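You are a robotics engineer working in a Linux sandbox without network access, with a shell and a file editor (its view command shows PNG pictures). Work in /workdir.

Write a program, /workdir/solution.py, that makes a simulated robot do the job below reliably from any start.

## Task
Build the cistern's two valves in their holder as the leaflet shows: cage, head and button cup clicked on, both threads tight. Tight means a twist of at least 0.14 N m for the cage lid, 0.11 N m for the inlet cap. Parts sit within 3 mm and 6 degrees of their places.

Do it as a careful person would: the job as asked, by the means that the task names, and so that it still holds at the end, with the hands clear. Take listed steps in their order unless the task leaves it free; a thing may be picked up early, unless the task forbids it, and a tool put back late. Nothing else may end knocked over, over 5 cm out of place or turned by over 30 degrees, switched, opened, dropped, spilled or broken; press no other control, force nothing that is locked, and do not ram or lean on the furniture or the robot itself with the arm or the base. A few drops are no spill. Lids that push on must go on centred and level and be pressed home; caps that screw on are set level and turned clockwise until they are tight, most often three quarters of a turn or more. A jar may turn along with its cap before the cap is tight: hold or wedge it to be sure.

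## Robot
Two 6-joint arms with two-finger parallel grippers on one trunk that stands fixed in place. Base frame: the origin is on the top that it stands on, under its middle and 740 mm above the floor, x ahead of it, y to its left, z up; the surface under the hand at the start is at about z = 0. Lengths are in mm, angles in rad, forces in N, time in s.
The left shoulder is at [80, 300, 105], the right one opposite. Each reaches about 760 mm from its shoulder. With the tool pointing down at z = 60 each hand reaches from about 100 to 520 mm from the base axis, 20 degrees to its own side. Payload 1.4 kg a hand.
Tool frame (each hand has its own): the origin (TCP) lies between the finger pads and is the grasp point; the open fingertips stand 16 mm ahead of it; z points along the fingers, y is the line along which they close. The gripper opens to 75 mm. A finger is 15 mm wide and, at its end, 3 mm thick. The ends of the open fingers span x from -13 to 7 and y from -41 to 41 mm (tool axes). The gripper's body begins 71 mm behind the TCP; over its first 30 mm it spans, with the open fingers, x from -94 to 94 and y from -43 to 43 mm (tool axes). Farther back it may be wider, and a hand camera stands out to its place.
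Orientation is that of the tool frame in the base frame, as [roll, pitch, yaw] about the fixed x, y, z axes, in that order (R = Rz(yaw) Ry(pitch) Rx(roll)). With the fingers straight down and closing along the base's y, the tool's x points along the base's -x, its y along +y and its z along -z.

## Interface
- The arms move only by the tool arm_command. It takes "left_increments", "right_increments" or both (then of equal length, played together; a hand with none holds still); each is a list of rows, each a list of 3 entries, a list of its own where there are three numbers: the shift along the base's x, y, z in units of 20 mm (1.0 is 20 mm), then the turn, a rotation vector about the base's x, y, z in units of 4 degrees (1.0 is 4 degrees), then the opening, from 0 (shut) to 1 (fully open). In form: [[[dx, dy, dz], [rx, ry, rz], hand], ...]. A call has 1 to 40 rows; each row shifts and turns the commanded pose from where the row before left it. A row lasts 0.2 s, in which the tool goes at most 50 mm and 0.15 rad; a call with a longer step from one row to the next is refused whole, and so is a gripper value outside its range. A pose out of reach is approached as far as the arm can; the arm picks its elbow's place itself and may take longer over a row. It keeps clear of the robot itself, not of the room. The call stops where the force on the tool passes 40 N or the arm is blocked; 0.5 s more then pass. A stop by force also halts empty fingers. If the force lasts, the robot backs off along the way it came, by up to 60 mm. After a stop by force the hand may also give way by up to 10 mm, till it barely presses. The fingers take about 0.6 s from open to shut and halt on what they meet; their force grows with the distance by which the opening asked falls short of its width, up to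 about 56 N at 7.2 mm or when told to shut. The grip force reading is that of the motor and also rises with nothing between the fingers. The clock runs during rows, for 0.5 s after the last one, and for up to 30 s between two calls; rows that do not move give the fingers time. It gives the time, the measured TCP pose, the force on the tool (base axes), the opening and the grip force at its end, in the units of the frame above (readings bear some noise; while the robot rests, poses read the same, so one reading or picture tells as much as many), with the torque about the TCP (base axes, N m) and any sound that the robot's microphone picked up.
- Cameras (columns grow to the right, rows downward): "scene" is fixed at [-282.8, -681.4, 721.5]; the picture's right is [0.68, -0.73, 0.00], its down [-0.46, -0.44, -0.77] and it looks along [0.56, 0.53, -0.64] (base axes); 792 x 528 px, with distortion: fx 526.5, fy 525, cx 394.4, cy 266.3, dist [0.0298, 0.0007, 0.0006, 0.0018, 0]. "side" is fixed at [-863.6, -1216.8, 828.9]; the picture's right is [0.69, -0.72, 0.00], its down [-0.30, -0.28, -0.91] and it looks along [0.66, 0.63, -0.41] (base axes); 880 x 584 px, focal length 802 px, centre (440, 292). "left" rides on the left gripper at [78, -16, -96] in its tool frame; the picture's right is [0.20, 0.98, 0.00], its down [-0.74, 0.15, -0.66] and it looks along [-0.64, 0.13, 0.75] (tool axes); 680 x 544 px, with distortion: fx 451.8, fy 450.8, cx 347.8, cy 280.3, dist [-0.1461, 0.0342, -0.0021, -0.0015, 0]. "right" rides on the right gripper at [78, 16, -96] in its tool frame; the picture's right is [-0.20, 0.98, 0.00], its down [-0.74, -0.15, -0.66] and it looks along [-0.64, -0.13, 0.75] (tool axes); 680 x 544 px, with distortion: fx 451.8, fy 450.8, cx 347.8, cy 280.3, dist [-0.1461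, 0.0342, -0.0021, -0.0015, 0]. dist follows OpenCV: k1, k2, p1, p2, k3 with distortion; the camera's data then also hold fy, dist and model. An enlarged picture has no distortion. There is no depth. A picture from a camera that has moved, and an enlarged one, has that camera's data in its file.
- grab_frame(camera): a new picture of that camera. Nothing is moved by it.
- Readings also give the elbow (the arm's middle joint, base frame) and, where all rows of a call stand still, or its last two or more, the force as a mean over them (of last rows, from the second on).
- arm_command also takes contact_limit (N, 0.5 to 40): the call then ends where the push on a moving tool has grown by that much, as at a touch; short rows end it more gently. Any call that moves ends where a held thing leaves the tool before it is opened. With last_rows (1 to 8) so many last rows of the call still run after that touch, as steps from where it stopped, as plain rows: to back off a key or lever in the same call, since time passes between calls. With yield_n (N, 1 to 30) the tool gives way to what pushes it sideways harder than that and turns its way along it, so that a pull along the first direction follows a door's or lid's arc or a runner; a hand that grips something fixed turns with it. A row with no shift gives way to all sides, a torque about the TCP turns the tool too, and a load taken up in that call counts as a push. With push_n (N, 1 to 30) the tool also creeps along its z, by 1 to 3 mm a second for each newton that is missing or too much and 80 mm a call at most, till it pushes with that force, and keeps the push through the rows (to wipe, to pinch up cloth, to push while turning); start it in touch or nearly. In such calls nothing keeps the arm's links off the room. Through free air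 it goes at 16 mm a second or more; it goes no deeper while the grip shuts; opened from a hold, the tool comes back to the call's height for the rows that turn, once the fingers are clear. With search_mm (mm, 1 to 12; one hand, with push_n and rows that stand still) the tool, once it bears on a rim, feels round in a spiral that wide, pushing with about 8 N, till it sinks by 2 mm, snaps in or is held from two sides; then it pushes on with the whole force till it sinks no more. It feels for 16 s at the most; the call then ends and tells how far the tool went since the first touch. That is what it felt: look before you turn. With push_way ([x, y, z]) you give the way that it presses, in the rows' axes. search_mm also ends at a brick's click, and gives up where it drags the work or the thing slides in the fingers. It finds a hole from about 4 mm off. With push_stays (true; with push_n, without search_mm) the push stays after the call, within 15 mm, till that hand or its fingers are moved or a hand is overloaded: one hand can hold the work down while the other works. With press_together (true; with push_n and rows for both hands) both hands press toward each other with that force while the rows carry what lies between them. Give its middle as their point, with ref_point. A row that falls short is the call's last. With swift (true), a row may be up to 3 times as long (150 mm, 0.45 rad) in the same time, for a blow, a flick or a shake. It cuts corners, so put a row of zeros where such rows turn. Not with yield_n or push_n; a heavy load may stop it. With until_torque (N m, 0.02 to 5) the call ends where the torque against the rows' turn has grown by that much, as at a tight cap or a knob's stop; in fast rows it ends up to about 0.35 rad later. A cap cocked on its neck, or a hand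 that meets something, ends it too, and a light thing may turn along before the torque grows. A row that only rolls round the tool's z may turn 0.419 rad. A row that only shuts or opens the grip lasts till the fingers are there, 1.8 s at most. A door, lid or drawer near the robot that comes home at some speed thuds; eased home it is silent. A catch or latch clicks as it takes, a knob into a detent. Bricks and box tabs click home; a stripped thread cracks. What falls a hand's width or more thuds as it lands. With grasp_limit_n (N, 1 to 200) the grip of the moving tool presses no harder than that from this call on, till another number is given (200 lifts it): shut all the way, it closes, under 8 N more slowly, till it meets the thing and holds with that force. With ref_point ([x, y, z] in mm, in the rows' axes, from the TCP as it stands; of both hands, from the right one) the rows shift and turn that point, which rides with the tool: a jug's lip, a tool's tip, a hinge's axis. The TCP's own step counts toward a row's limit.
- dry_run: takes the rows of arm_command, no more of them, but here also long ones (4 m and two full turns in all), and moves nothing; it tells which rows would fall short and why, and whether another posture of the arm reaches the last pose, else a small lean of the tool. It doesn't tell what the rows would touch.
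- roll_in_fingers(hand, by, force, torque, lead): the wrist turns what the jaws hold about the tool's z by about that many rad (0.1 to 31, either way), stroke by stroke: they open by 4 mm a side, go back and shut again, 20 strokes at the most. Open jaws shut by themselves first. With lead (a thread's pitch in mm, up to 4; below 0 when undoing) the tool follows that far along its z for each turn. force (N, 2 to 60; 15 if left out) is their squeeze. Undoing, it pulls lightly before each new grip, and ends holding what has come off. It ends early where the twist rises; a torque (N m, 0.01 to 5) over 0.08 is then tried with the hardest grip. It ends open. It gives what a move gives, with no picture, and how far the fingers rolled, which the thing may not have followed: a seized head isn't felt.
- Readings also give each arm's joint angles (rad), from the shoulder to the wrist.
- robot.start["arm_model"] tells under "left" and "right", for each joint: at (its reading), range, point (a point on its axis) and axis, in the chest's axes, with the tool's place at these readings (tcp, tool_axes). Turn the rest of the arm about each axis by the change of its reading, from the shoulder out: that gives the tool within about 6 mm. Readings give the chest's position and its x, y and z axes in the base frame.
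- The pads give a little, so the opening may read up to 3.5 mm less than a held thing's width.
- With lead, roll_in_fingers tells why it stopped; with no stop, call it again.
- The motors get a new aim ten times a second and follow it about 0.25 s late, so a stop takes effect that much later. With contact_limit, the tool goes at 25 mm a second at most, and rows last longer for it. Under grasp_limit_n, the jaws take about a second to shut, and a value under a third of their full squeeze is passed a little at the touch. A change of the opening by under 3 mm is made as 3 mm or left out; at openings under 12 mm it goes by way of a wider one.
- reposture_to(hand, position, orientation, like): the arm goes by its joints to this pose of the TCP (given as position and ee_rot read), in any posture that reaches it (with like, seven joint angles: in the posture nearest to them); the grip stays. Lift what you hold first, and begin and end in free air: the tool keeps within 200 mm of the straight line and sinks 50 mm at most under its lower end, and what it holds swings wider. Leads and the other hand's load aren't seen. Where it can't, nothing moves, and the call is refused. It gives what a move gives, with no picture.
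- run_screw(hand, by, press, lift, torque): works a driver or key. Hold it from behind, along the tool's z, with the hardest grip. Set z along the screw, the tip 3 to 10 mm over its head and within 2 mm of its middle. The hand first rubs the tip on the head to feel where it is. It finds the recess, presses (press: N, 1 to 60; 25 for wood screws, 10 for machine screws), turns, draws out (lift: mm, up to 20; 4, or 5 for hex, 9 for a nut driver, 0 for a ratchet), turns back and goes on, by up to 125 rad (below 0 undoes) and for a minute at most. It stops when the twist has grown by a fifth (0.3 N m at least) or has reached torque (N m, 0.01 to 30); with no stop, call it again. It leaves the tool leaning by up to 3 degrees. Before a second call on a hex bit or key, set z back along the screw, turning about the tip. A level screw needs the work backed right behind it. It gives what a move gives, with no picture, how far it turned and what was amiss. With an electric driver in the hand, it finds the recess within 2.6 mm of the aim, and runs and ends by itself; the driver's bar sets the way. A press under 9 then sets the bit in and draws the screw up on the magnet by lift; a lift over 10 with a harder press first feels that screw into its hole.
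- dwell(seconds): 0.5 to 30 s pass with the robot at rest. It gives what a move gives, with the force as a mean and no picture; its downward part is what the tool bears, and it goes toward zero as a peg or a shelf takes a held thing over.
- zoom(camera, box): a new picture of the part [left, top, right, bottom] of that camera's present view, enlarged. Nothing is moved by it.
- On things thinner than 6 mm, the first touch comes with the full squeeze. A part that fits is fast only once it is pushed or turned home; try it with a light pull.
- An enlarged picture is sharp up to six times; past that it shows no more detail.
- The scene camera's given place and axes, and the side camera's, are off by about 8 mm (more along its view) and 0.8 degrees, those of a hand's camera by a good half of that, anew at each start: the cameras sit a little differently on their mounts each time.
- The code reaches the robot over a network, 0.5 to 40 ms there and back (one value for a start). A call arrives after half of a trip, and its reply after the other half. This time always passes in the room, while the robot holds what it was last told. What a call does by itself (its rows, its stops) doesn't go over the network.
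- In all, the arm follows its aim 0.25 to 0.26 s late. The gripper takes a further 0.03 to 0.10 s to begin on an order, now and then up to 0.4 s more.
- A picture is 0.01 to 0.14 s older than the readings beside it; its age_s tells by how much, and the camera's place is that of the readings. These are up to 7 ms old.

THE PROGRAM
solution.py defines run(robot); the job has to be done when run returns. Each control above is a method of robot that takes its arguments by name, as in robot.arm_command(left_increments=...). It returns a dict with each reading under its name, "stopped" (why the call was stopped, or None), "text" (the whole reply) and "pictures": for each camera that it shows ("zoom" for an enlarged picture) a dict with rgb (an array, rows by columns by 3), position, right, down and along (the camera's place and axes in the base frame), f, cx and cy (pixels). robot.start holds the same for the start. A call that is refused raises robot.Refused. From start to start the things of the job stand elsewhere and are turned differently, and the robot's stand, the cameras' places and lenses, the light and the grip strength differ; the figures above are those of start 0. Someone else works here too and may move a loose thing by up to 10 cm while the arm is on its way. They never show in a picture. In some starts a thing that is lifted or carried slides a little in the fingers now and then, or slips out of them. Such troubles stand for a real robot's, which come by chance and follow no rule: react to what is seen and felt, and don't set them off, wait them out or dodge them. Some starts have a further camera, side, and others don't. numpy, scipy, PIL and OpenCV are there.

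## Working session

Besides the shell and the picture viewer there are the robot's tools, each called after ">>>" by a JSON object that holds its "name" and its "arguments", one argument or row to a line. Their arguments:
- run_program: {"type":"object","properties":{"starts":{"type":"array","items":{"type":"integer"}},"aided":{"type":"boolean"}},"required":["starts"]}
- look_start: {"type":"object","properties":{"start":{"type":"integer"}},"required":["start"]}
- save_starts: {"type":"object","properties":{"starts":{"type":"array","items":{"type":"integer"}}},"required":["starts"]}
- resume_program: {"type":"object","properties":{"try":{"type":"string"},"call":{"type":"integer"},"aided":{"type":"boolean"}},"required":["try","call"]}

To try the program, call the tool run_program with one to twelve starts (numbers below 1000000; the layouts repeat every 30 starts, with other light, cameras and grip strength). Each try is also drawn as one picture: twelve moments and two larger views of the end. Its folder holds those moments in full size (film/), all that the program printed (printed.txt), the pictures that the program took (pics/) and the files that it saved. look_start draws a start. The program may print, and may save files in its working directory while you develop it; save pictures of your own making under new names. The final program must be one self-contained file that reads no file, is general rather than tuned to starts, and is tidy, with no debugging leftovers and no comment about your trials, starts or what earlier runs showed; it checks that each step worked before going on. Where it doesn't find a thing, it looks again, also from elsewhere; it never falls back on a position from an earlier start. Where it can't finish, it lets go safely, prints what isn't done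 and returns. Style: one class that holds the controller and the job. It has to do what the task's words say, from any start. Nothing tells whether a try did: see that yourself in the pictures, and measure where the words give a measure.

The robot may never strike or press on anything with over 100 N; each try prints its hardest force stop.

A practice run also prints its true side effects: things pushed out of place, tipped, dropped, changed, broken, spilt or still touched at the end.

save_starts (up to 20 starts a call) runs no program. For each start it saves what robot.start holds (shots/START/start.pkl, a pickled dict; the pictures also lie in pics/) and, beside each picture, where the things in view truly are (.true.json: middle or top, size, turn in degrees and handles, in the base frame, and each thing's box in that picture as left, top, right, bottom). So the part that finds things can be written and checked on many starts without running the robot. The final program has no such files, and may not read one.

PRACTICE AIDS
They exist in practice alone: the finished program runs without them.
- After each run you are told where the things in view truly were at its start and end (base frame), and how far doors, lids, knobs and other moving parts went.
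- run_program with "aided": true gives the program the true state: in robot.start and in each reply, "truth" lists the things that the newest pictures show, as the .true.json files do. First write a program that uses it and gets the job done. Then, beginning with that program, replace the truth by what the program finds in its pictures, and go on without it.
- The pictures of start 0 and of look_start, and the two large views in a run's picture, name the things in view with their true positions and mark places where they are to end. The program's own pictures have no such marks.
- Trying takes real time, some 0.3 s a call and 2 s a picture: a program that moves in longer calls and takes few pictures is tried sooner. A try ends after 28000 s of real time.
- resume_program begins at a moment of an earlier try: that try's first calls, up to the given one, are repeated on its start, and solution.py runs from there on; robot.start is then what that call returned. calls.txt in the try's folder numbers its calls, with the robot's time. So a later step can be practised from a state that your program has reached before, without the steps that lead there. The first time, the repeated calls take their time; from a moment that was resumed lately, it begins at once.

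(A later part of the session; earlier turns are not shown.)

```bash
cd /workdir; cat src/2_shapes.py
```

```text
# ---------------------------------------------------------------- shape models

def circle(radius, z, y=0):
    angle = np.linspace(0, 2 * np.pi, int(radius * 4) + 8, endpoint=False)
    c, s = np.cos(angle), np.sin(angle)
    return np.c_[radius * c, radius * s + y, z + 0 * c, -s, c, 0 * c]


def line(a, b, trim=0):
    a, b = np.array(a, float), np.array(b, float)
    way = unit(b - a)
    along = np.arange(trim + .75, norm(b - a) - trim, 1.5)[:, None]
    return np.c_[a + way * along, way + 0 * along]


def rectangle(half_x, half_y, z, y=0, trim=1):
    corners = np.array([(half_x, half_y, 0), (-half_x, half_y, 0), (-half_x, -half_y, 0), (half_x, -half_y, 0)])
    return [line(a + (0, y, z), b + (0, y, z), trim) for a, b in zip(corners, np.roll(corners, 1, 0))]


@lru_cache(None)
def shape(name):
    """A thing as tubes (z0, z1, inner and outer radius), boxes (middle, half size) and edges (point, tangent)."""
    tubes, boxes, edges, walls = [], [], [], []
    if name in PARTS:
        colour, profile = PARTS[name]
        sides = list(zip(profile, profile[1:] + profile[:1]))
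        levels = sorted({z for _, z in profile})
        for z0, z1 in zip(levels, levels[1:]):
            radii = sorted(np.interp(z, *zip(*sorted([a[::-1], b[::-1]]))) for a, b in sides
                           if min(a[1], b[1]) <= z0 and max(a[1], b[1]) >= z1 for z in (z0, z1))
            tubes.append((z0, z1, radii[1], radii[-2]))
        edges = [circle(r, z) for r, z in profile if r]
        walls = [(a[0], z) for a, b in sides if a[0] == b[0] > 0 for z in np.arange(a[1] + .75, b[1], 1.5)]
        if name in PEGS:
            half = PEGS[name]
            boxes = [(0, 0, PEG_LENGTH / 2, half, half, PEG_LENGTH / 2)]
            edges += rectangle(half, half, 0)
            edges += [line((x, y, 0), (x, y, PEG_LENGTH)) for x in (-half, half) for y in (-half, half)]
        height, radius = levels[-1], max(r for r, _ in profile)
    elif name == 'holder':
        colour, height, radius = 'wood', HOLDER_TOP, 150
        boxes = [(0, 2.8, height / 2, 55, 135, height / 2)]
        edges = rectangle(55, 135, height, 2.8, 7) + rectangle(55, 135, 0, 2.8, 7)
        for y, half, ring in ((FLUSH, 14, 29.3), (INLET, 8.5, 21.3)):
            edges += rectangle(half, half, height, y) + [circle(r, height + 2.9, y) for r in (ring, ring + 2.5)]
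    elif name in BLOCKS:
        colour, height, radius = 'wood', 26, 50
        boxes = [(0, 0, 13, 35, 35, 13)]
        edges = rectangle(35, 35, 26, 0, 5) + rectangle(35, 35, 0, 0, 5) + rectangle(*[BLOCKS[name][0]] * 2, 26)
    else:
        colour, height, radius = 'white', LEAFLET_HEIGHT, LEAFLET_WIDTH / 2
        boxes = [(5, 0, height / 2, 5, radius, height / 2)]
        edges = [line((0, -radius, z), (0, radius, z)) for z in (0, height)]
    period = 0 if name in PARTS and name not in PEGS else 2 * np.pi if name == 'holder' else np.pi / 2
    return SimpleNamespace(colour=colour, height=height, radius=radius, period=period, edges=np.vstack(edges),
                           tubes=np.reshape(tubes, (-1, 4)), boxes=np.reshape(boxes, (-1, 6)),
                           walls=np.reshape(walls, (-1, 2)), middle=np.array([0, 0, height / 2]))


def blocks_rays(name, start, end, shrink):
    """Which of the segments from start to end (in the thing's frame) pass through it."""
    model = shape(name)
    start, way = start[:, None], (end - start)[:, None] + 1e-9
    hit = np.zeros(len(start), bool)
    if len(model.tubes):
        z0, z1, inner, outer = model.tubes.T
        a, b = (z0 - start[..., 2]) / way[..., 2], (z1 - start[..., 2]) / way[..., 2]
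        enter, leave = np.maximum(np.minimum(a, b), 0), np.minimum(np.maximum(a, b), 1)
        ww, sw, ss = ((u[..., :2] * v[..., :2]).sum(-1) for u, v in ((way, way), (start, way), (start, start)))
        near, first, last = (ss + t * (2 * sw + t * ww) for t in (np.clip(-sw / ww, enter, leave), enter, leave))
        hit |= ((enter < leave) & (near < (outer - shrink) ** 2)
                & (np.maximum(first, last) > (inner + shrink * (inner > 0)) ** 2)).any(1)
    if len(model.boxes):
        middle, half = (model.boxes[:, :3] - start) / way, (model.boxes[:, 3:] - shrink) / abs(way)
        hit |= (np.maximum((middle - half).max(-1), 0) < np.minimum((middle + half).min(-1), 1)).any(1)
    return hit


def outline(name, eye, every=1):
    """Visible edge points seen from the eye, their normals across the view, and which of them are on the
    silhouette (there the normal points outward)."""
    model = shape(name)
    edges = [model.edges[::every]]
    radius, z = model.walls[::every].T
    seen = radius < np.hypot(eye[0], eye[1])
    for side in (-1, 1):
        angle = np.arctan2(eye[1], eye[0]) + side * np.arccos(radius[seen] / np.hypot(eye[0], eye[1]))
        edges.append(np.c_[radius[seen] * np.cos(angle), radius[seen] * np.sin(angle), z[seen],
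                           np.tile([0, 0, 1], (seen.sum(), 1))])
    edges = np.vstack(edges)
    sight = unit(eye - edges[:, :3])
    seen = ~blocks_rays(name, edges[:, :3] + .8 * sight, eye, .3)
    points, normals, sight = edges[seen, :3], unit(np.cross(edges[seen, 3:], sight[seen])), sight[seen]
    beside = points + np.reshape([-.5, .5, -1.8, 1.8], (4, 1, 1)) * normals
    solid = blocks_rays(name, np.vstack(beside - 400 * sight), np.vstack(beside + 400 * sight), 0).reshape(4, -1)
    rim = solid[0] != solid[1]
    keep = rim | solid.all(0)               # a crease right beside the silhouette cannot be told from it
    return points[keep], np.where(solid[1][:, None], -normals, normals)[keep], rim[keep]


@lru_cache(None)
def template(name, azimuth, polar):
    """Points just inside and just outside a thing's silhouette, for a direction of view given in degrees."""
    model = shape(name)
    sight = apply(turn('z', np.radians(azimuth)) @ turn('y', np.radians(polar)), (0, 0, 1))
    points, normals, rim = outline(name, model.middle + (350 + model.radius) * sight)
    inside = points[~rim] if model.colour != 'wood' else points[rim] * (.5, .5, 1)
    gap = 5 if model.colour == 'wood' else 2.2
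    inside, outside = np.vstack([points[rim] - gap * normals[rim], inside[::3]]), points[rim] + gap * normals[rim]
    if model.colour == 'chrome':            # its sides mirror the table
        inside = inside[inside[:, 2] > model.height - 5]
    return np.array([p[np.linspace(0, len(p) - 1, 32).astype(int)] for p in (inside, outside)]).reshape(-1, 3)


@lru_cache(None)
def rests(name):
    """A thing's poses at rest on a level face, its middle over the origin."""
    model = shape(name)
    poses = {'upright': np.eye(4)}
    if name in PARTS:
        rim = np.array([p for p in PARTS[name][1] + [(PEGS.get(name, 0), 0)] if p[0]], float)
        weight = (model.tubes[:, 1] - model.tubes[:, 0]) * (model.tubes[:, 3] ** 2 - model.tubes[:, 2] ** 2)
        centre = np.average(model.tubes[:, :2].mean(1), weights=weight)
        tilts = np.radians(np.arange(55, 126))
        drop = (rim[:, :1] * np.sin(tilts) - (rim[:, 1:] - centre) * np.cos(tilts)).max(0)
        lows = [i for i in range(1, len(tilts) - 1) if drop[i - 1] > drop[i] <= drop[i + 1]]
        for label, tilt in [('upside down', np.pi)] * (name not in PEGS) + [('lying', tilts[i]) for i in
                                                                              sorted(lows, key=lambda i: drop[i])[:1]]:
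            pose = turn('y', tilt) @ shift(-model.middle)
            poses[label] = shift(0, 0, -apply(pose, np.c_[rim[:, 0], 0 * rim[:, 0], rim[:, 1]])[:, 2].min()) @ pose
    return poses


# ---------------------------------------------------------------- pictures

@lru_cache(None)
def hue_tables():
    """For each hue, how well every pair of log ratios matches it; shine pales a colour, shade deepens it."""
    grid = np.stack(np.meshgrid(*[np.arange(-128, 128) / 64] * 2, indexing='ij'), -1)
    plain, match = np.array(HUES['plain']), {}
    for name, hue in HUES.items():
        way = hue - plain + 1e-6
        low, high = {'table': (.8, 1.6), 'wood': (.65, 1.5)}.get(name, (.55, 1.6))
        along = np.clip((grid - plain) @ way / (way @ way), low, high)
        match[name] = 1 / (.03 + norm(grid - plain - along[..., None] * way)) ** 4
    return {name: (m / sum(match.values())).astype(np.float32) for name, m in match.items()}


def make_view(picture, table):
    """A picture freed of distortion, with its pixels' hues relative to the table's."""
    rgb, f, centre = picture['rgb'], picture['f'], np.array([picture['cx'], picture['cy']]) - .5
    if 'dist' in picture:
        lens = np.array([[f, 0, centre[0]], [0, picture['fy'], centre[1]], [0, 0, 1]])
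        ideal = np.array([[f, 0, centre[0]], [0, f, centre[1]], [0, 0, 1]])
        maps = cv2.initUndistortRectifyMap(lens, np.array(picture['dist']), None, ideal, rgb.shape[1::-1], cv2.CV_32FC1)
        rgb = cv2.remap(rgb, *maps, cv2.INTER_CUBIC, borderMode=cv2.BORDER_REPLICATE)
    image = cv2.GaussianBlur(rgb.astype(np.float32), (0, 0), .8)
    tone = cv2.transform(np.log(image + 6), np.float32([[1, -1, 0], [0, -1, 1], [1 / 3] * 3]))
    sample = tone[::6, ::6].reshape(-1, 3)
    for reach in (.15, .08):
        alike = sample[(norm(sample[:, :2] - table[:2]) < reach) & (abs(sample[:, 2] - table[2]) < .8)]
        if len(alike) > 600:
            table = np.median(alike, 0)
    tone -= np.float32(table)
    cell = np.clip(tone[..., :2] * 64 + 128.5, 0, 255).astype(np.uint16)
    u, _, v = np.linalg.svd(np.c_[picture['right'], picture['down'], picture['along']])
    pose = shift(picture['position'])
    pose[:3, :3] = u @ v
    return SimpleNamespace(image=image, f=f, centre=centre, pose=pose, table=table, colours={},
                           hue=cell[..., 0] * 256 + cell[..., 1], light=tone[..., 2].copy(),
                           fingers=np.zeros(rgb.shape[:2], bool), tool=None, arm=np.zeros((0, 4)))


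def colour_map(view, colour):
    """For each pixel, how surely it has that colour."""
    if colour not in view.colours:
        match = hue_tables()['plain' if colour in BRIGHTNESS else colour].ravel()[view.hue]
        if colour in BRIGHTNESS:
            low, high = BRIGHTNESS[colour]
            match *= np.clip(np.minimum(view.light - low, high - view.light) / .2 + .5, 0, 1)
        view.colours[colour] = match
    return view.colours[colour]


def project(view, points):
    """Pixels of points given in the camera's frame."""
    return points[..., :2] / np.maximum(points[..., 2:], 1) * view.f + view.centre


def pixels_at(image, uv, outside):
    x, y = np.moveaxis((uv + .5).astype(np.int32), -1, 0)
    rows, columns = image.shape
    within = (x > 2) & (y > 2) & (x < columns - 3) & (y < rows - 3)
    return np.where(within, image[y * within, x * within], outside)


def find_edges(view, uv, across, reach, colour=None, rim=None):
    """Distance along 'across' from each pixel to the likeliest edge within reach, and that edge's strength.
    On a silhouette, edges with the colour inside and not outside are preferred."""
    steps = np.arange(-reach - 1.5, reach + 1.6, .5)
    spots = (uv[:, None] + across[:, None] * steps[:, None]).astype(np.float32)
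    along = (across[:, None, ::-1] * (1.5, -1.5)).astype(np.float32)
    strip = sum(cv2.remap(view.image, spots + k * along, None, cv2.INTER_LINEAR, borderMode=cv2.BORDER_REPLICATE)
                for k in (-1, 0, 1)) / 3
    slope, steps = norm(strip[:, 4:] - strip[:, :-4]) / 2, steps[3:-3]
    peak = (slope[:, 1:-1] >= slope[:, :-2]) & (slope[:, 1:-1] > slope[:, 2:])
    score = np.sqrt(slope[:, 1:-1]) * peak * np.exp(-(steps / reach) ** 2)
    if colour is not None:
        inner, outer = (pixels_at(colour_map(view, colour), spots[:, 3:-3] + k * across[:, None], .5) for k in (-2, 2))
        score *= np.where(rim[:, None], (.2 + inner) * (1.3 - outer), 1)
    best, rows = score.argmax(1), np.arange(len(uv))
    a, b, c = (slope[rows, best + k] for k in range(3))
    found = score.max(1) > 0
    return (steps[best] + .25 * (a - c) / np.minimum(a - 2 * b + c, -1e-6)) * found, b * found


def edge_slopes(view, points, normals):
    """For edge points in the camera's frame: their pixels, the picture's direction across each edge, and how many
    pixels it moves that way for each mm that the point moves."""
    uv = project(view, points)
    normals = unit(normals - unit(points) * (normals * unit(points)).sum(1)[:, None])
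    across = unit(normals[:, :2])
    return uv, across, np.c_[across, -(across * points[:, :2]).sum(1) / points[:, 2]] * view.f / points[:, 2:]


def finger_corners(opening):
    return np.array([[[(front, side * (opening / 2 + inner), z), (front, side * (opening / 2 + outer), z),
                       (back, side * (opening / 2 + outer), z), (back, side * (opening / 2 + inner), z)]
                      for z, front, back, inner, outer in FINGER] for side in (-1, 1)])


def finger_mask(view, tool, opening):
    """The pixels that the fingers cover; 'tool' is the tool's pose in the camera's frame."""
    mask = np.zeros(view.hue.shape, np.uint8)
    for finger in project(view, apply(tool, finger_corners(opening))):
        for a, b in zip(finger, finger[1:]):
            cv2.fillConvexPoly(mask, np.int32(cv2.convexHull(np.float32(np.r_[a, b])) * 16), 1, shift=4)
    return mask


def fit_fingers(view, tool, opening):
    """Corrects the tool's pose in the camera's frame from the fingers' silhouettes; also gives their match."""
    edges = np.vstack([line(a, b) for finger in finger_corners(opening)
                       for a, b in [*zip(finger[:-1].reshape(-1, 3), finger[1:].reshape(-1, 3)),
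                                    *zip(finger[0], np.roll(finger[0], 1, 0))]])
    dark = colour_map(view, 'chrome')

    def silhouette(pose):
        points = apply(pose, edges[:, :3])
        uv, across, slope = edge_slopes(view, points, np.cross(edges[:, 3:] @ pose[:3, :3].T, points))
        mask = finger_mask(view, pose, opening)
        out = pixels_at(mask, uv - 2 * across, 1) - pixels_at(mask, uv + 2 * across, 1).astype(float)
        keep = (out != 0) & (uv[:, 1] < BODY_ROW)
        return points[keep], uv[keep], (across * out[:, None])[keep], (slope * out[:, None])[keep]

    def refine(pose):
        for reach in (12, 9, 6, 4, 3, 2, 2):
            points, uv, across, slope = silhouette(pose)
            offset, strength = find_edges(view, uv, across, reach)
            weight = np.minimum(strength / 10, 1) / (1 + (offset / (.3 * reach)) ** 2)
            jacobian, prior = np.c_[np.cross(points, slope), slope], np.array([3e5] * 3 + [1.] * 3)
            away = change(np.eye(4), pose @ inverse(tool))
            pose = twist(np.linalg.solve(jacobian.T * weight @ jacobian + np.diag(prior),
                                         jacobian.T * weight @ offset - prior * away)) @ pose
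        return pose, np.mean((abs(offset) < .7) & (strength > 3))

    def align(pose):
        points, uv, across, _ = (a[::3] for a in silhouette(pose))
        moves = np.mgrid[-12:12.1:.6, -12:12.1:.6].reshape(2, -1).T
        moved = uv + moves[:, None] * view.f / points[:, 2:]
        score = (pixels_at(dark, moved - 4 * across, 0) - pixels_at(dark, moved + 4 * across, 0)).mean(1)
        return shift(*moves[score.argmax()], 0) @ pose

    return max((refine(align(shift(0, 0, z) @ tool)) for z in range(-20, 21, 4)), key=lambda fit: fit[1])


def hidden(view, points, others):
    """Which points (base frame) lie outside the picture, or behind the fingers, the other arm or other things."""
    uv = project(view, apply(inverse(view.pose), points))
    fingers = pixels_at(view.fingers.view(np.uint8), uv, 2)
    out = (fingers == 2) | (fingers == 1) & (apply(inverse(view.tool), points)[:, 0] < FINGER[0, 1] + 1)
    eye = view.pose[:3, 3]
    start = points + 1.5 * unit(eye - points)
    for other in others:
        back = inverse(other.pose)
        out |= blocks_rays(other.name, apply(back, start), apply(back, eye), -.3)
    way, balls = unit(points - eye), view.arm[:, :3] - eye
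    along = way @ balls.T
    return out | ((along > 0) & (along < norm(points - eye)[:, None])
                  & ((balls ** 2).sum(1) - along ** 2 < (view.arm[:, 3] + 1.5) ** 2)).any(1)


def in_line(view, name, pose, things):
    """The things that may stand between the camera and that thing."""
    def cone(n, p):
        way = apply(p, shape(n).middle) - view.pose[:3, 3]
        size = np.hypot(shape(n).radius, shape(n).height / 2)
        return unit(way), np.arcsin(min(1, size / norm(way))), norm(way), size
    way, spread, far, size = cone(name, pose)
    cones = [(thing, *cone(thing.name, thing.pose)) for thing in things if thing.name != name]
    return [t for t, w, s, f, z in cones if np.arccos(min(1, w @ way)) < spread + s and f - z < far + size]


def fit_shape(view, name, pose, frame, sigma, others, slack=2.5):
    """Fits a thing's edges to the picture, from a pose that is right to within the slack. The thing may leave that
    pose by about sigma: turns and shifts along the axes of 'frame'. Gives the pose, how well it matches and what the
    picture alone tells about it, or None where too little of it shows."""
    model, camera, prior, e = shape(name), inverse(view.pose), pose, np.zeros(6)
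    others = in_line(view, name, pose, others)
    pixel = norm(apply(camera @ pose, model.middle)) / view.f
    stiffness, colour = 1 / np.square(sigma), model.colour if model.colour != 'chrome' else None
    for i, r in enumerate(r for r in (25, 18, 13, 9, 6, 4, 3, 2, 2) if r <= max(9, 1.2 * slack / pixel)):
        if i % 2 == 0:
            points, normals, rim = outline(name, apply(inverse(pose), view.pose[:3, 3]), int(2.5 * pixel + .5) or 1)
            seen = ~hidden(view, apply(pose, points), others)
            share = seen.mean() if len(seen) else 0
            points, normals, rim = points[seen], normals[seen], rim[seen]
            if rim.sum() < 12:
                return None
        relative = camera @ pose
        uv, across, slope = edge_slopes(view, apply(relative, points), normals @ relative[:3, :3].T)
        offset, strength = find_edges(view, uv, across, r, colour, rim)
        weight = np.minimum(strength / 10, 1) ** 2 / (1 + (offset / (.45 * r)) ** 2) ** 2
        weight *= np.where(rim | (r < 4.5) | (colour is None), 1, .2)
        slope = slope @ relative[:3, :3]
        jacobian = np.c_[np.cross(points, slope), slope]
        information, pull = jacobian.T * weight @ jacobian, jacobian.T * weight @ offset
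        carry, measured = adjoint(inverse(pose) @ frame), pose
        e = e + np.linalg.solve(carry.T @ information @ carry / r + np.diag(stiffness), carry.T @ pull / r - stiffness * e)
        pose = frame @ twist(e) @ inverse(frame) @ prior
    sharp = np.minimum(strength / 4, 1) * np.exp(-(offset / max(1.3, .45 / pixel)) ** 2)
    inner, outer = (pixels_at(colour_map(view, model.colour), uv + k * across / pixel, .5) for k in (-1.5, 1.5))
    filled = inner[points[:, 2] > model.height - 3] if model.colour == 'chrome' else inner[rim]
    around = pixels_at(colour_map(view, 'table'), uv + 3 * across / pixel, .5)
    return SimpleNamespace(name=name, pose=pose, share=share, strain=norm(e / sigma), uv=uv, free=around[rim].mean(),
                           rim=sharp[rim].mean(), creases=sharp[~rim].sum() / max(1, (~rim).sum()),
                           filled=filled.sum() / max(1, len(filled)), spilled=outer[rim].mean(),
                           relative=camera @ measured, information=information, pull=pull)


def rank_poses(view, name, poses, match):
    """How well each pose's silhouette covers the matching pixels; unknown pixels are NaN in 'match'."""
    model, eye = shape(name), view.pose[:3, 3]
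    sight = unit(((eye - apply(poses, model.middle))[:, None] @ poses[:, :3, :3])[:, 0])
    azimuth, polar = np.arctan2(sight[:, 1], sight[:, 0]), np.arccos(sight[:, 2])
    if name in PARTS:
        poses, azimuth = poses @ turn('z', azimuth), 0 * azimuth
    keys, index = np.unique(np.rint(np.degrees(azimuth) / 30 % 12) * 100 + np.degrees(polar) // 8, return_inverse=True)
    templates = np.float32([template(name, key // 100 * 30, key % 100 * 8 + 4) for key in keys])
    relative, scores = np.float32(inverse(view.pose) @ poses), []
    for i in range(0, len(poses), 2000):
        batch = relative[i:i + 2000]
        points = templates[index[i:i + 2000]] @ np.swapaxes(batch[:, :3, :3], 1, 2) + batch[:, None, :3, 3]
        values = pixels_at(match, project(view, points), np.nan).reshape(len(batch), 2, -1)
        known = (values == values).sum(2)
        mean = np.nansum(values, 2) / (known + 3)
        scores.append((mean[:, 0] - mean[:, 1]) * (known.min(1) >= 13))
    return np.concatenate(scores)
```

```bash
cd /workdir; cat src/3_more.py src/4_core.py
```

```text
def quality(fit):
    """How well a fit matches, from 0 to 1."""
    colour = fit.filled * (1 - .6 * fit.spilled)
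    return (.6 * fit.rim + .4 * fit.creases) * min(1, .3 + colour) * min(1, 1.3 - .1 * fit.strain)


def coverage(cameras, points):
    """How well each pose of a hand's camera shows each point on the table, past the shut fingers."""
    x, y, z = np.moveaxis(apply(np.float32(inverse(cameras)), points).astype(np.float32), -1, 0)
    far = np.sqrt(x * x + y * y + z * z)
    within = (abs(x) < .65 * z) & (y > -.52 * z) & (y < .3 * z) & (abs(x) > (y + .25 * z) * .6)
    return within * np.clip((540 - far) / 160, 0, 1) * np.clip(cameras[:, 2, 3:] / far * 5 - 2, 0, 1)


# ---------------------------------------------------------------- room to move

@lru_cache(None)
def hand_spheres(hand):
    """Spheres that cover a shut gripper: middle (tool frame), radius, how many times the fingertips' room they need,
    and their share of the opening."""
    spheres = [(-82, side * 14, -56, 13, 3, side / 2) for side in (-1, 1)]
    for z in (13, 8.5, 3, -4, -12, -22, -34, -47):
        front, back, inner, outer = (np.interp(-z, -FINGER[:, 0], FINGER[:, k]) for k in range(1, 5))
        radius = (outer - inner) / 2
        spheres += [(x, side * (inner + radius), z, radius + .2, 1 - min(z, 0) / 25, side / 2) for side in (-1, 1)
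                    for x in np.linspace(back + radius, front - radius, int((front - back) / (2 * radius + 2.5)) + 2)]
    spheres += [(x, y, -79, 20, 3, 0) for x in (-80, -57, -34, -12) for y in (-30, -10, 10, 30)]
    side = 16 if hand == 'right' else -16
    spheres += [(x, side, -112 + (x + 15) / 6, 12, 3, 0) for x in (10, 30, 50)] + [(80, side, -99, 20, 3, 0)]
    return np.array(spheres + [(-TCP_OFFSET, 0, z, 33, 4, 0) for z in (-105, -135)])


# The same for the frames at the shoulder, the elbow and the wrist's first joint.
ARM_SPHERES = [np.array([(0, 0, z, 45, 5, 0) for z in (130, 175, 220, 264)]),
               np.array([(-58 * (1 - u), 0, 14 + 238 * u, 42, 5, 0) for u in np.linspace(0, 1, 7)]),
               np.array([(0, 0, 35, 42, 5, 0), (0, 0, WRIST, 42, 5, 0), (-52, 0, WRIST, 38, 5, 0)])]


@lru_cache(None)
def drums(name):
    """A round part as a few full cylinders: bottom, top and radius."""
    rows = [[0, PEG_LENGTH, PEGS[name] * 1.41]] if name in PEGS else []
    for bottom, top, _, radius in shape(name).tubes:
        if rows and abs(radius - rows[-1][2]) < 2.5:
            rows[-1][1:] = top, max(radius, rows[-1][2])
        else:
            rows.append([bottom, top, radius])
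    return rows


@lru_cache(None)
def part_spheres(name):
    spheres = []
    for bottom, top, radius in drums(name):
        size = min(radius, max((top - bottom) / 2, 7), 14)
        ring = circle(radius - size, 0)[:, :2] if radius > size + 2 else np.zeros((1, 2))
        levels = np.linspace(bottom + size, top - size, int((top - bottom) / size)) if top - bottom > 2.2 * size else [
            (bottom + top) / 2]
        spheres += [(*p, z, size * 1.15, 1, 0) for p in ring[::len(ring) // 8 + 1] for z in levels]
    return np.array(spheres)


def solid(pose, half_x, half_y, bottom, top, radius=0):
    """A box along the pose's z axis, grown sideways by a radius; with no width it is a cylinder."""
    return pose @ shift(0, 0, (bottom + top) / 2), (half_x, half_y, (top - bottom) / 2, radius)


def solids_of(name, pose):
    if name in PARTS:
        return [solid(pose, 0, 0, *drum) for drum in drums(name)]
    return [solid(pose @ shift(x, y, 0), half_x, half_y, z - half_z, z + half_z)
            for x, y, z, half_x, half_y, half_z in shape(name).boxes]


# The arms' feet and the pole between them.
STAND = [solid(shift(-5, 0, 0), 0, 0, 0, 110, 55), solid(shift(-5, 0, 60) @ turn('y', -.32), 0, 0, 0, 600, 32),
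         solid(shift(-100, 0, 0), 0, 0, 560, 760, 110), solid(shift(-400, 0, 0), 150, 1200, 0, 900),
         *[solid(shift(base), *size) for base in ARM_BASE.values() for size in ((0, 0, 0, 150, 48), (36, 102, 0, 5))]]


def pack(solids):
    poses, sizes = (np.array(column, np.float32) for column in zip(*solids))
    return poses[:, :3, 3], poses[:, :3, :3], sizes, np.hypot(norm(sizes[:, :2]) + sizes[:, 3], sizes[:, 2])


def sphere_gaps(centres, radii, room, horizon=35, table=True):
    """For each sphere, its distance from the table or the nearest of the packed solids, up to the horizon."""
    middles, axes, sizes, reach = room
    flat, radii = centres.reshape(-1, 3).astype(np.float32), np.broadcast_to(radii, centres.shape[:-1]).ravel()
    squared = (flat ** 2).sum(1)[:, None] - 2 * flat @ middles.T + (middles ** 2).sum(1)
    i, j = np.nonzero(squared < (reach + np.float32(radii + horizon)[:, None]) ** 2)
    x, y, z = (abs(np.einsum('nk,nkl->nl', flat[i] - middles[j], axes[j])) - sizes[j, :3]).T

    def combined(a, b):
        return np.hypot(np.maximum(a, 0), np.maximum(b, 0)) + np.minimum(np.maximum(a, b), 0)

    distance = flat[:, 2] + (0 if table else 1000)
    np.minimum.at(distance, i, combined(combined(x, y) - sizes[j, 3], z))
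    return np.minimum(distance - radii, horizon).reshape(centres.shape[:-1])


def travel_distance(a, b):
    """About how far, in mm, the hand's farthest corner goes between two postures (joints, and perhaps opening)."""
    return norm((a - b) * (450, 450, 400, 270, 200, 130, .5)[:np.shape(a)[-1]])


def find_path(gap, start, goal, margin, rng):
    """Postures from start to goal whose straight links keep the margin, or less near cramped ends; None if none is
    found. Two trees grow towards each other, and the path is then shortened."""
    ends = gap(np.array([start, goal])) - 1

    def reach(a, b):
        qs = np.linspace(a, b, int(travel_distance(a, b) / 12) + 2)
        near = [end + .12 * travel_distance(qs, q) for end, q in zip(ends, (start, goal))]
        blocked = np.flatnonzero(gap(qs) < np.minimum(np.minimum(*near), margin))
        return (qs[max(blocked[0] - 2, 0)], False) if len(blocked) else (b, True)

    def grow(tree, target):
        branch = min(tree, key=lambda path: travel_distance(path[-1], target))
        tip, arrived = reach(branch[-1], target)
        if arrived or travel_distance(tip, branch[-1]) > 15:
            tree.append(branch + [tip])
        return tree[-1], arrived

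    if reach(start, goal)[1]:
        return [start, goal]
    trees = [[start]], [[goal]]
    for i in range(300):
        target = start + rng.uniform() * (goal - start)
        target[:6] = np.clip(rng.normal(target[:6], min(.25 + i / 100, .9)), JOINT_MIN + .08, JOINT_MAX - .08)
        own, _ = grow(trees[i % 2], target)
        other, met = grow(trees[1 - i % 2], own[-1])
        if met:
            path = (own + other[-2::-1])[::-1 if i % 2 else 1]
            break
    else:
        return None
    for _ in range(12):
        i, j = sorted(rng.choice(len(path) - 1, 2, replace=False))
        a, b = (path[k] + rng.uniform() * (path[k + 1] - path[k]) for k in (i, j))
        if reach(a, b)[1]:
            path[i + 1:j + 1] = [a, b]
    short = [0]
    while short[-1] < len(path) - 1:
        short.append(next(k for k in range(len(path) - 1, short[-1], -1)
                          if k == short[-1] + 1 or reach(path[short[-1]], path[k])[1]))
    return [path[k] for k in short]


# ---------------------------------------------------------------- ways to hold a part

SPINS = np.radians(np.arange(0, 360, 15))
LIFT, ABOVE = 45, 25        # a part is lifted this far, and carried to this far above where it meets its place
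RELEASE = 11                # the fingers open by this much to let go


def clockwise_room(free):
    """For each spin, how many steps of SPINS it can be turned clockwise through free ones (8 at most)."""
    return np.cumprod([np.roll(free, k, -1) for k in range(1, 9)], 0).sum(0)


def width_at(name, height):
    return 2 * next(outer for bottom, top, _, outer in shape(name).tubes if bottom <= height < top)


def pad_point(name):
    """Where a part's axis passes between the fingers: low parts are taken with the very tips."""
    return np.array((-2, 0, 4) if shape(name).height > 35.5 and name != 'inlet head' else (1, 0, 10))


@lru_cache(None)
def grasps(name):
    """The kinds of hold on a part: the tool's poses in its frame for all spins about its axis, and a cost for each."""
    kinds = []
    for rank, height in enumerate(STEPS[name].holds):
        for tilt in np.radians([-120, -105, -90, -75, -60, -45, -30, -15, 0, 15, 25, 35, 45, 55, 65, 75, 90, 105, 120]):
            tools = turn('z', SPINS) @ shift(0, 0, height) @ leaning(0, tilt) @ shift(-pad_point(name))
            kinds.append((tools, [width_at(name, height)], .3 * rank + .6 * (abs(tilt) - .55) ** 2 + .8 * (tilt < 0)))
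    return SimpleNamespace(**dict(zip(('tools', 'width', 'cost'), map(np.array, zip(*kinds)))))


class Setback(Exception):
    """Something went otherwise than planned; the step can be tried again."""


class ValveBuilder:
    """The controller and the job."""

    def __init__(self, robot):
        self.robot, self.reading = robot, dict(robot.start)
        self.rng = np.random.default_rng(0)
        self.aim = {hand: self.posture(hand) for hand in HANDS}         # the joint angles last asked for
        self.lead = {hand: np.zeros(6) for hand in HANDS}               # by how much they must pass those wanted
        self.opening = {hand: FULL_OPENING for hand in HANDS}
        self.errors = {hand: np.zeros(len(ARM_ERRORS)) for hand in HANDS}
        self.play = {hand: np.zeros(6) for hand in HANDS}
        self.table = {hand: np.array(TABLE_HUE) for hand in HANDS}
        self.watching = {hand: None for hand in HANDS}                  # the shot of a hand that watches the holder
        self.held = None
        self.shots, self.things, self.sightings, self.glimpses = [], [], [], []
        self.known, self.last_seen, self.built, self.leaflet = {}, {}, [], None
        self.stated_mount, self.mount, self.viewpoints = {}, {}, {}
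        for hand in HANDS:
            view = make_view(robot.start['pictures'][hand], self.table[hand])
            self.stated_mount[hand] = inverse(view.pose) @ self.read_pose(hand)
            self.mount[hand], _ = fit_fingers(view, self.stated_mount[hand], self.width(hand))
            self.viewpoints[hand] = self.sample_viewpoints(hand)

    # ------------------------------------------------------------ moving

    def call(self, control, **arguments):
        reply = getattr(self.robot, control)(**arguments)
        self.reading.update(reply)
        return reply

    def read_pose(self, hand):
        return twist([*Rotation.from_euler('xyz', self.reading[hand + '_ee_rot']).as_rotvec(),
                      *self.reading[hand + '_position']])

    def posture(self, hand):
        return joints(hand, self.read_pose(hand))

    def width(self, hand):
        return self.reading[hand + '_width']

    def load(self, hand):
        return self.held if self.held and self.held.hand == hand else None

    def tool(self, hand):
        """Where the tool truly is."""
        return changed(true_pose(hand, self.posture(hand), self.errors[hand]), self.play[hand])

    def posture_for(self, hand, pose):
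        return true_joints(hand, changed(pose, -self.play[hand]), self.errors[hand])

    def send(self, hand, aims, pace=1., openings=None, **options):
        """Takes the joints' aims through the given ones, in rows that are short enough."""
        rows, self.watching[hand] = [], None
        for aim, opening in zip(aims, [self.opening[hand]] * len(aims) if openings is None else openings):
            poses = forward(hand, np.linspace(self.aim[hand], aim, 11))
            steps = change(poses[:-1], poses[1:])
            count = int(10 * max(norm(steps[:, 3:]).max() / 36, norm(steps[:, :3]).max() / .13) / pace) + 1
            poses = forward(hand, np.linspace(self.aim[hand], aim, count + 1))
            widths = opening + np.fix(np.linspace(self.opening[hand] - opening, 0, count + 1)[1:] / 10) * 10
            rows += [[(step[3:] / 20).tolist(), (np.degrees(step[:3]) / 4).tolist(), float(width / FULL_OPENING)]
                     for step, width in zip(change(poses[:-1], poses[1:]), widths)]
            self.aim[hand], self.opening[hand] = aim, opening
        for i in range(0, len(rows), 40):
            reply = self.call('arm_command', **{hand + '_increments': rows[i:i + 40]}, **options)
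            if reply['stopped']:
                self.aim[hand], self.lead[hand] = self.posture(hand), np.zeros(6)
                raise Setback(reply['stopped'])

    def glide(self, hand, pose, pace=.4):
        """Moves the tool in a straight line."""
        start = self.tool(hand)
        way = change(start, pose)
        count = int(max(norm(way[3:]) / 34, norm(way[:3]) / .12) / pace) + 1
        postures = self.posture_for(hand, changed(start, way * np.linspace(0, 1, count + 1)[1:, None]))
        if joint_margin(postures).min() < .01:
            raise Setback('a straight move is out of reach')
        self.send(hand, postures + self.lead[hand])

    def settle(self, hand, pose, within=1., point=(0, 0, 0)):
        """Corrects the aim until the tool, judged at that point of it, rests close enough to the pose."""
        goal = self.posture_for(hand, pose)
        for _ in range(7):
            off = change(self.tool(hand) @ shift(point), pose @ shift(point))
            if norm(off[3:] * (1, 1, .6)) < within and norm(off[:3]) < .015:
                break
            self.lead[hand] = np.clip(self.aim[hand] - goal + .8 * (goal - self.posture(hand)), -.03, .03)
            self.send(hand, [goal + self.lead[hand]])

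    def set_opening(self, hand, opening, **options):
        self.opening[hand] = opening
        self.send(hand, [self.aim[hand]] * 2, **options)

    def spheres(self, hand, q, opening, load=None):
        """The middles of the spheres that cover an arm and its load, the table of them, and the arm's frames."""
        frames, own = true_links(hand, q, self.errors[hand]), hand_spheres(hand)
        if load:
            part = part_spheres(load.name)
            own = np.r_[own, np.c_[apply(load.grip, part[:, :3]), part[:, 3:]]]
        middles = [apply(frames[-1], own[:, :3] + np.multiply.outer(opening, own[:, 5:] * (0, 1, 0)))]
        middles += [apply(frame, arm[:, :3]) for frame, arm in zip(frames, ARM_SPHERES)]
        return np.concatenate(middles, -2), np.vstack([own, *ARM_SPHERES]), frames

    def gap(self, hand, q, opening, room, load=None, weighted=False):
        """The room that the arm has in each posture; if weighted, relative to what each of its parts needs."""
        middles, table, (shoulder, _, _, wrist, _) = self.spheres(hand, q, opening, load)
        gaps = sphere_gaps(middles, table[:, 3], room)
        own = slice(len(table) - sum(map(len, ARM_SPHERES)))
        near = apply(inverse(shoulder), middles[:, own])
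        near[..., 2] -= np.clip(near[..., 2], 0, UPPER_ARM)
        gaps[:, own] = np.minimum(gaps[:, own], norm(near) - table[own, 3] - 45)
        ahead = ((wrist[:, :2, 3] - ARM_BASE[hand][:2]) * np.c_[np.cos(q[:, 0]), np.sin(q[:, 0])]).sum(1)
        return np.minimum((gaps / table[:, 4] if weighted else gaps).min(1), ahead - 40)

    def arm_solids(self, hand, q):
        shoulder, elbow, pitch, _, tool = true_links(hand, q, self.errors[hand])
        return [solid(shoulder, 0, 0, 0, 330, 58), solid(elbow @ shift(-28, 0, 0), 28, 0, -55, 300, 52),
                solid(pitch @ shift(-25, 0, 0), 25, 0, 0, 125, 52), solid(tool, 80, 40, -180, -45, 30),
                solid(tool @ shift(-25, 0, 0), 30, 45, -45, 25, 15)]

    def scenery(self, skip=None):
        """Everything that a hand must keep off, as solids, but for the other arm."""
        things = [*self.known.values(), *self.last_seen.values()]
        solids = STAND + [s for thing in things if thing.name != skip for s in solids_of(thing.name, thing.pose)]
        if 'holder' not in self.known:
            return solids + [solid(shift(670, 0, 0), 200, 1200, 0, 900)]
        holder = self.known['holder'].pose
        solids += [solid(holder @ shift(600, 0, 0), 200, 1500, 0, 900), solid(holder @ shift(0, 900, 0), 900, 200, 0, 320)]
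        if self.leaflet:
            front = holder @ self.leaflet.place @ turn('y', LEAFLET_LEAN)
            return solids + [solid(front @ shift(70, 0, 0), 74, LEAFLET_WIDTH / 2 + 10, -80, LEAFLET_HEIGHT + 10)]
        return solids + [solid(holder @ shift(100, 0, 0) @ turn('y', LEAFLET_LEAN) @ shift(100, 0, 0), 100, 320, -80, 320)]

    def room(self, hand, extra=()):
        other = other_hand(hand)
        return pack(self.scenery() + self.arm_solids(other, self.posture(other)) + list(extra))

    def travel(self, hand, goal, opening=None, extra=()):
        """Moves the arm to a posture on a path that keeps off everything known."""
        room, load = self.room(hand, extra), self.load(hand)
        start = np.r_[self.posture(hand), self.width(hand)]
        goal = np.r_[goal, start[6] if opening is None else opening]

        def gap(q):
            return self.gap(hand, q[:, :6], q[:, 6], room, load)

        if gap(goal[None])[0] < 0:
            raise Setback('the place to go to is taken')
        path = find_path(gap, start, goal, 20, self.rng) or find_path(gap, start, goal, 10, self.rng)
        if not path:
            raise Setback('there is no free path')
        path = np.repeat(path[1:], 2, 0)
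        self.play[hand], self.lead[hand] = np.zeros(6), self.lead[hand] / 2
        self.send(hand, path[:, :6] + self.lead[hand], .8 if load else 1, None if opening is None else path[:, 6])
```

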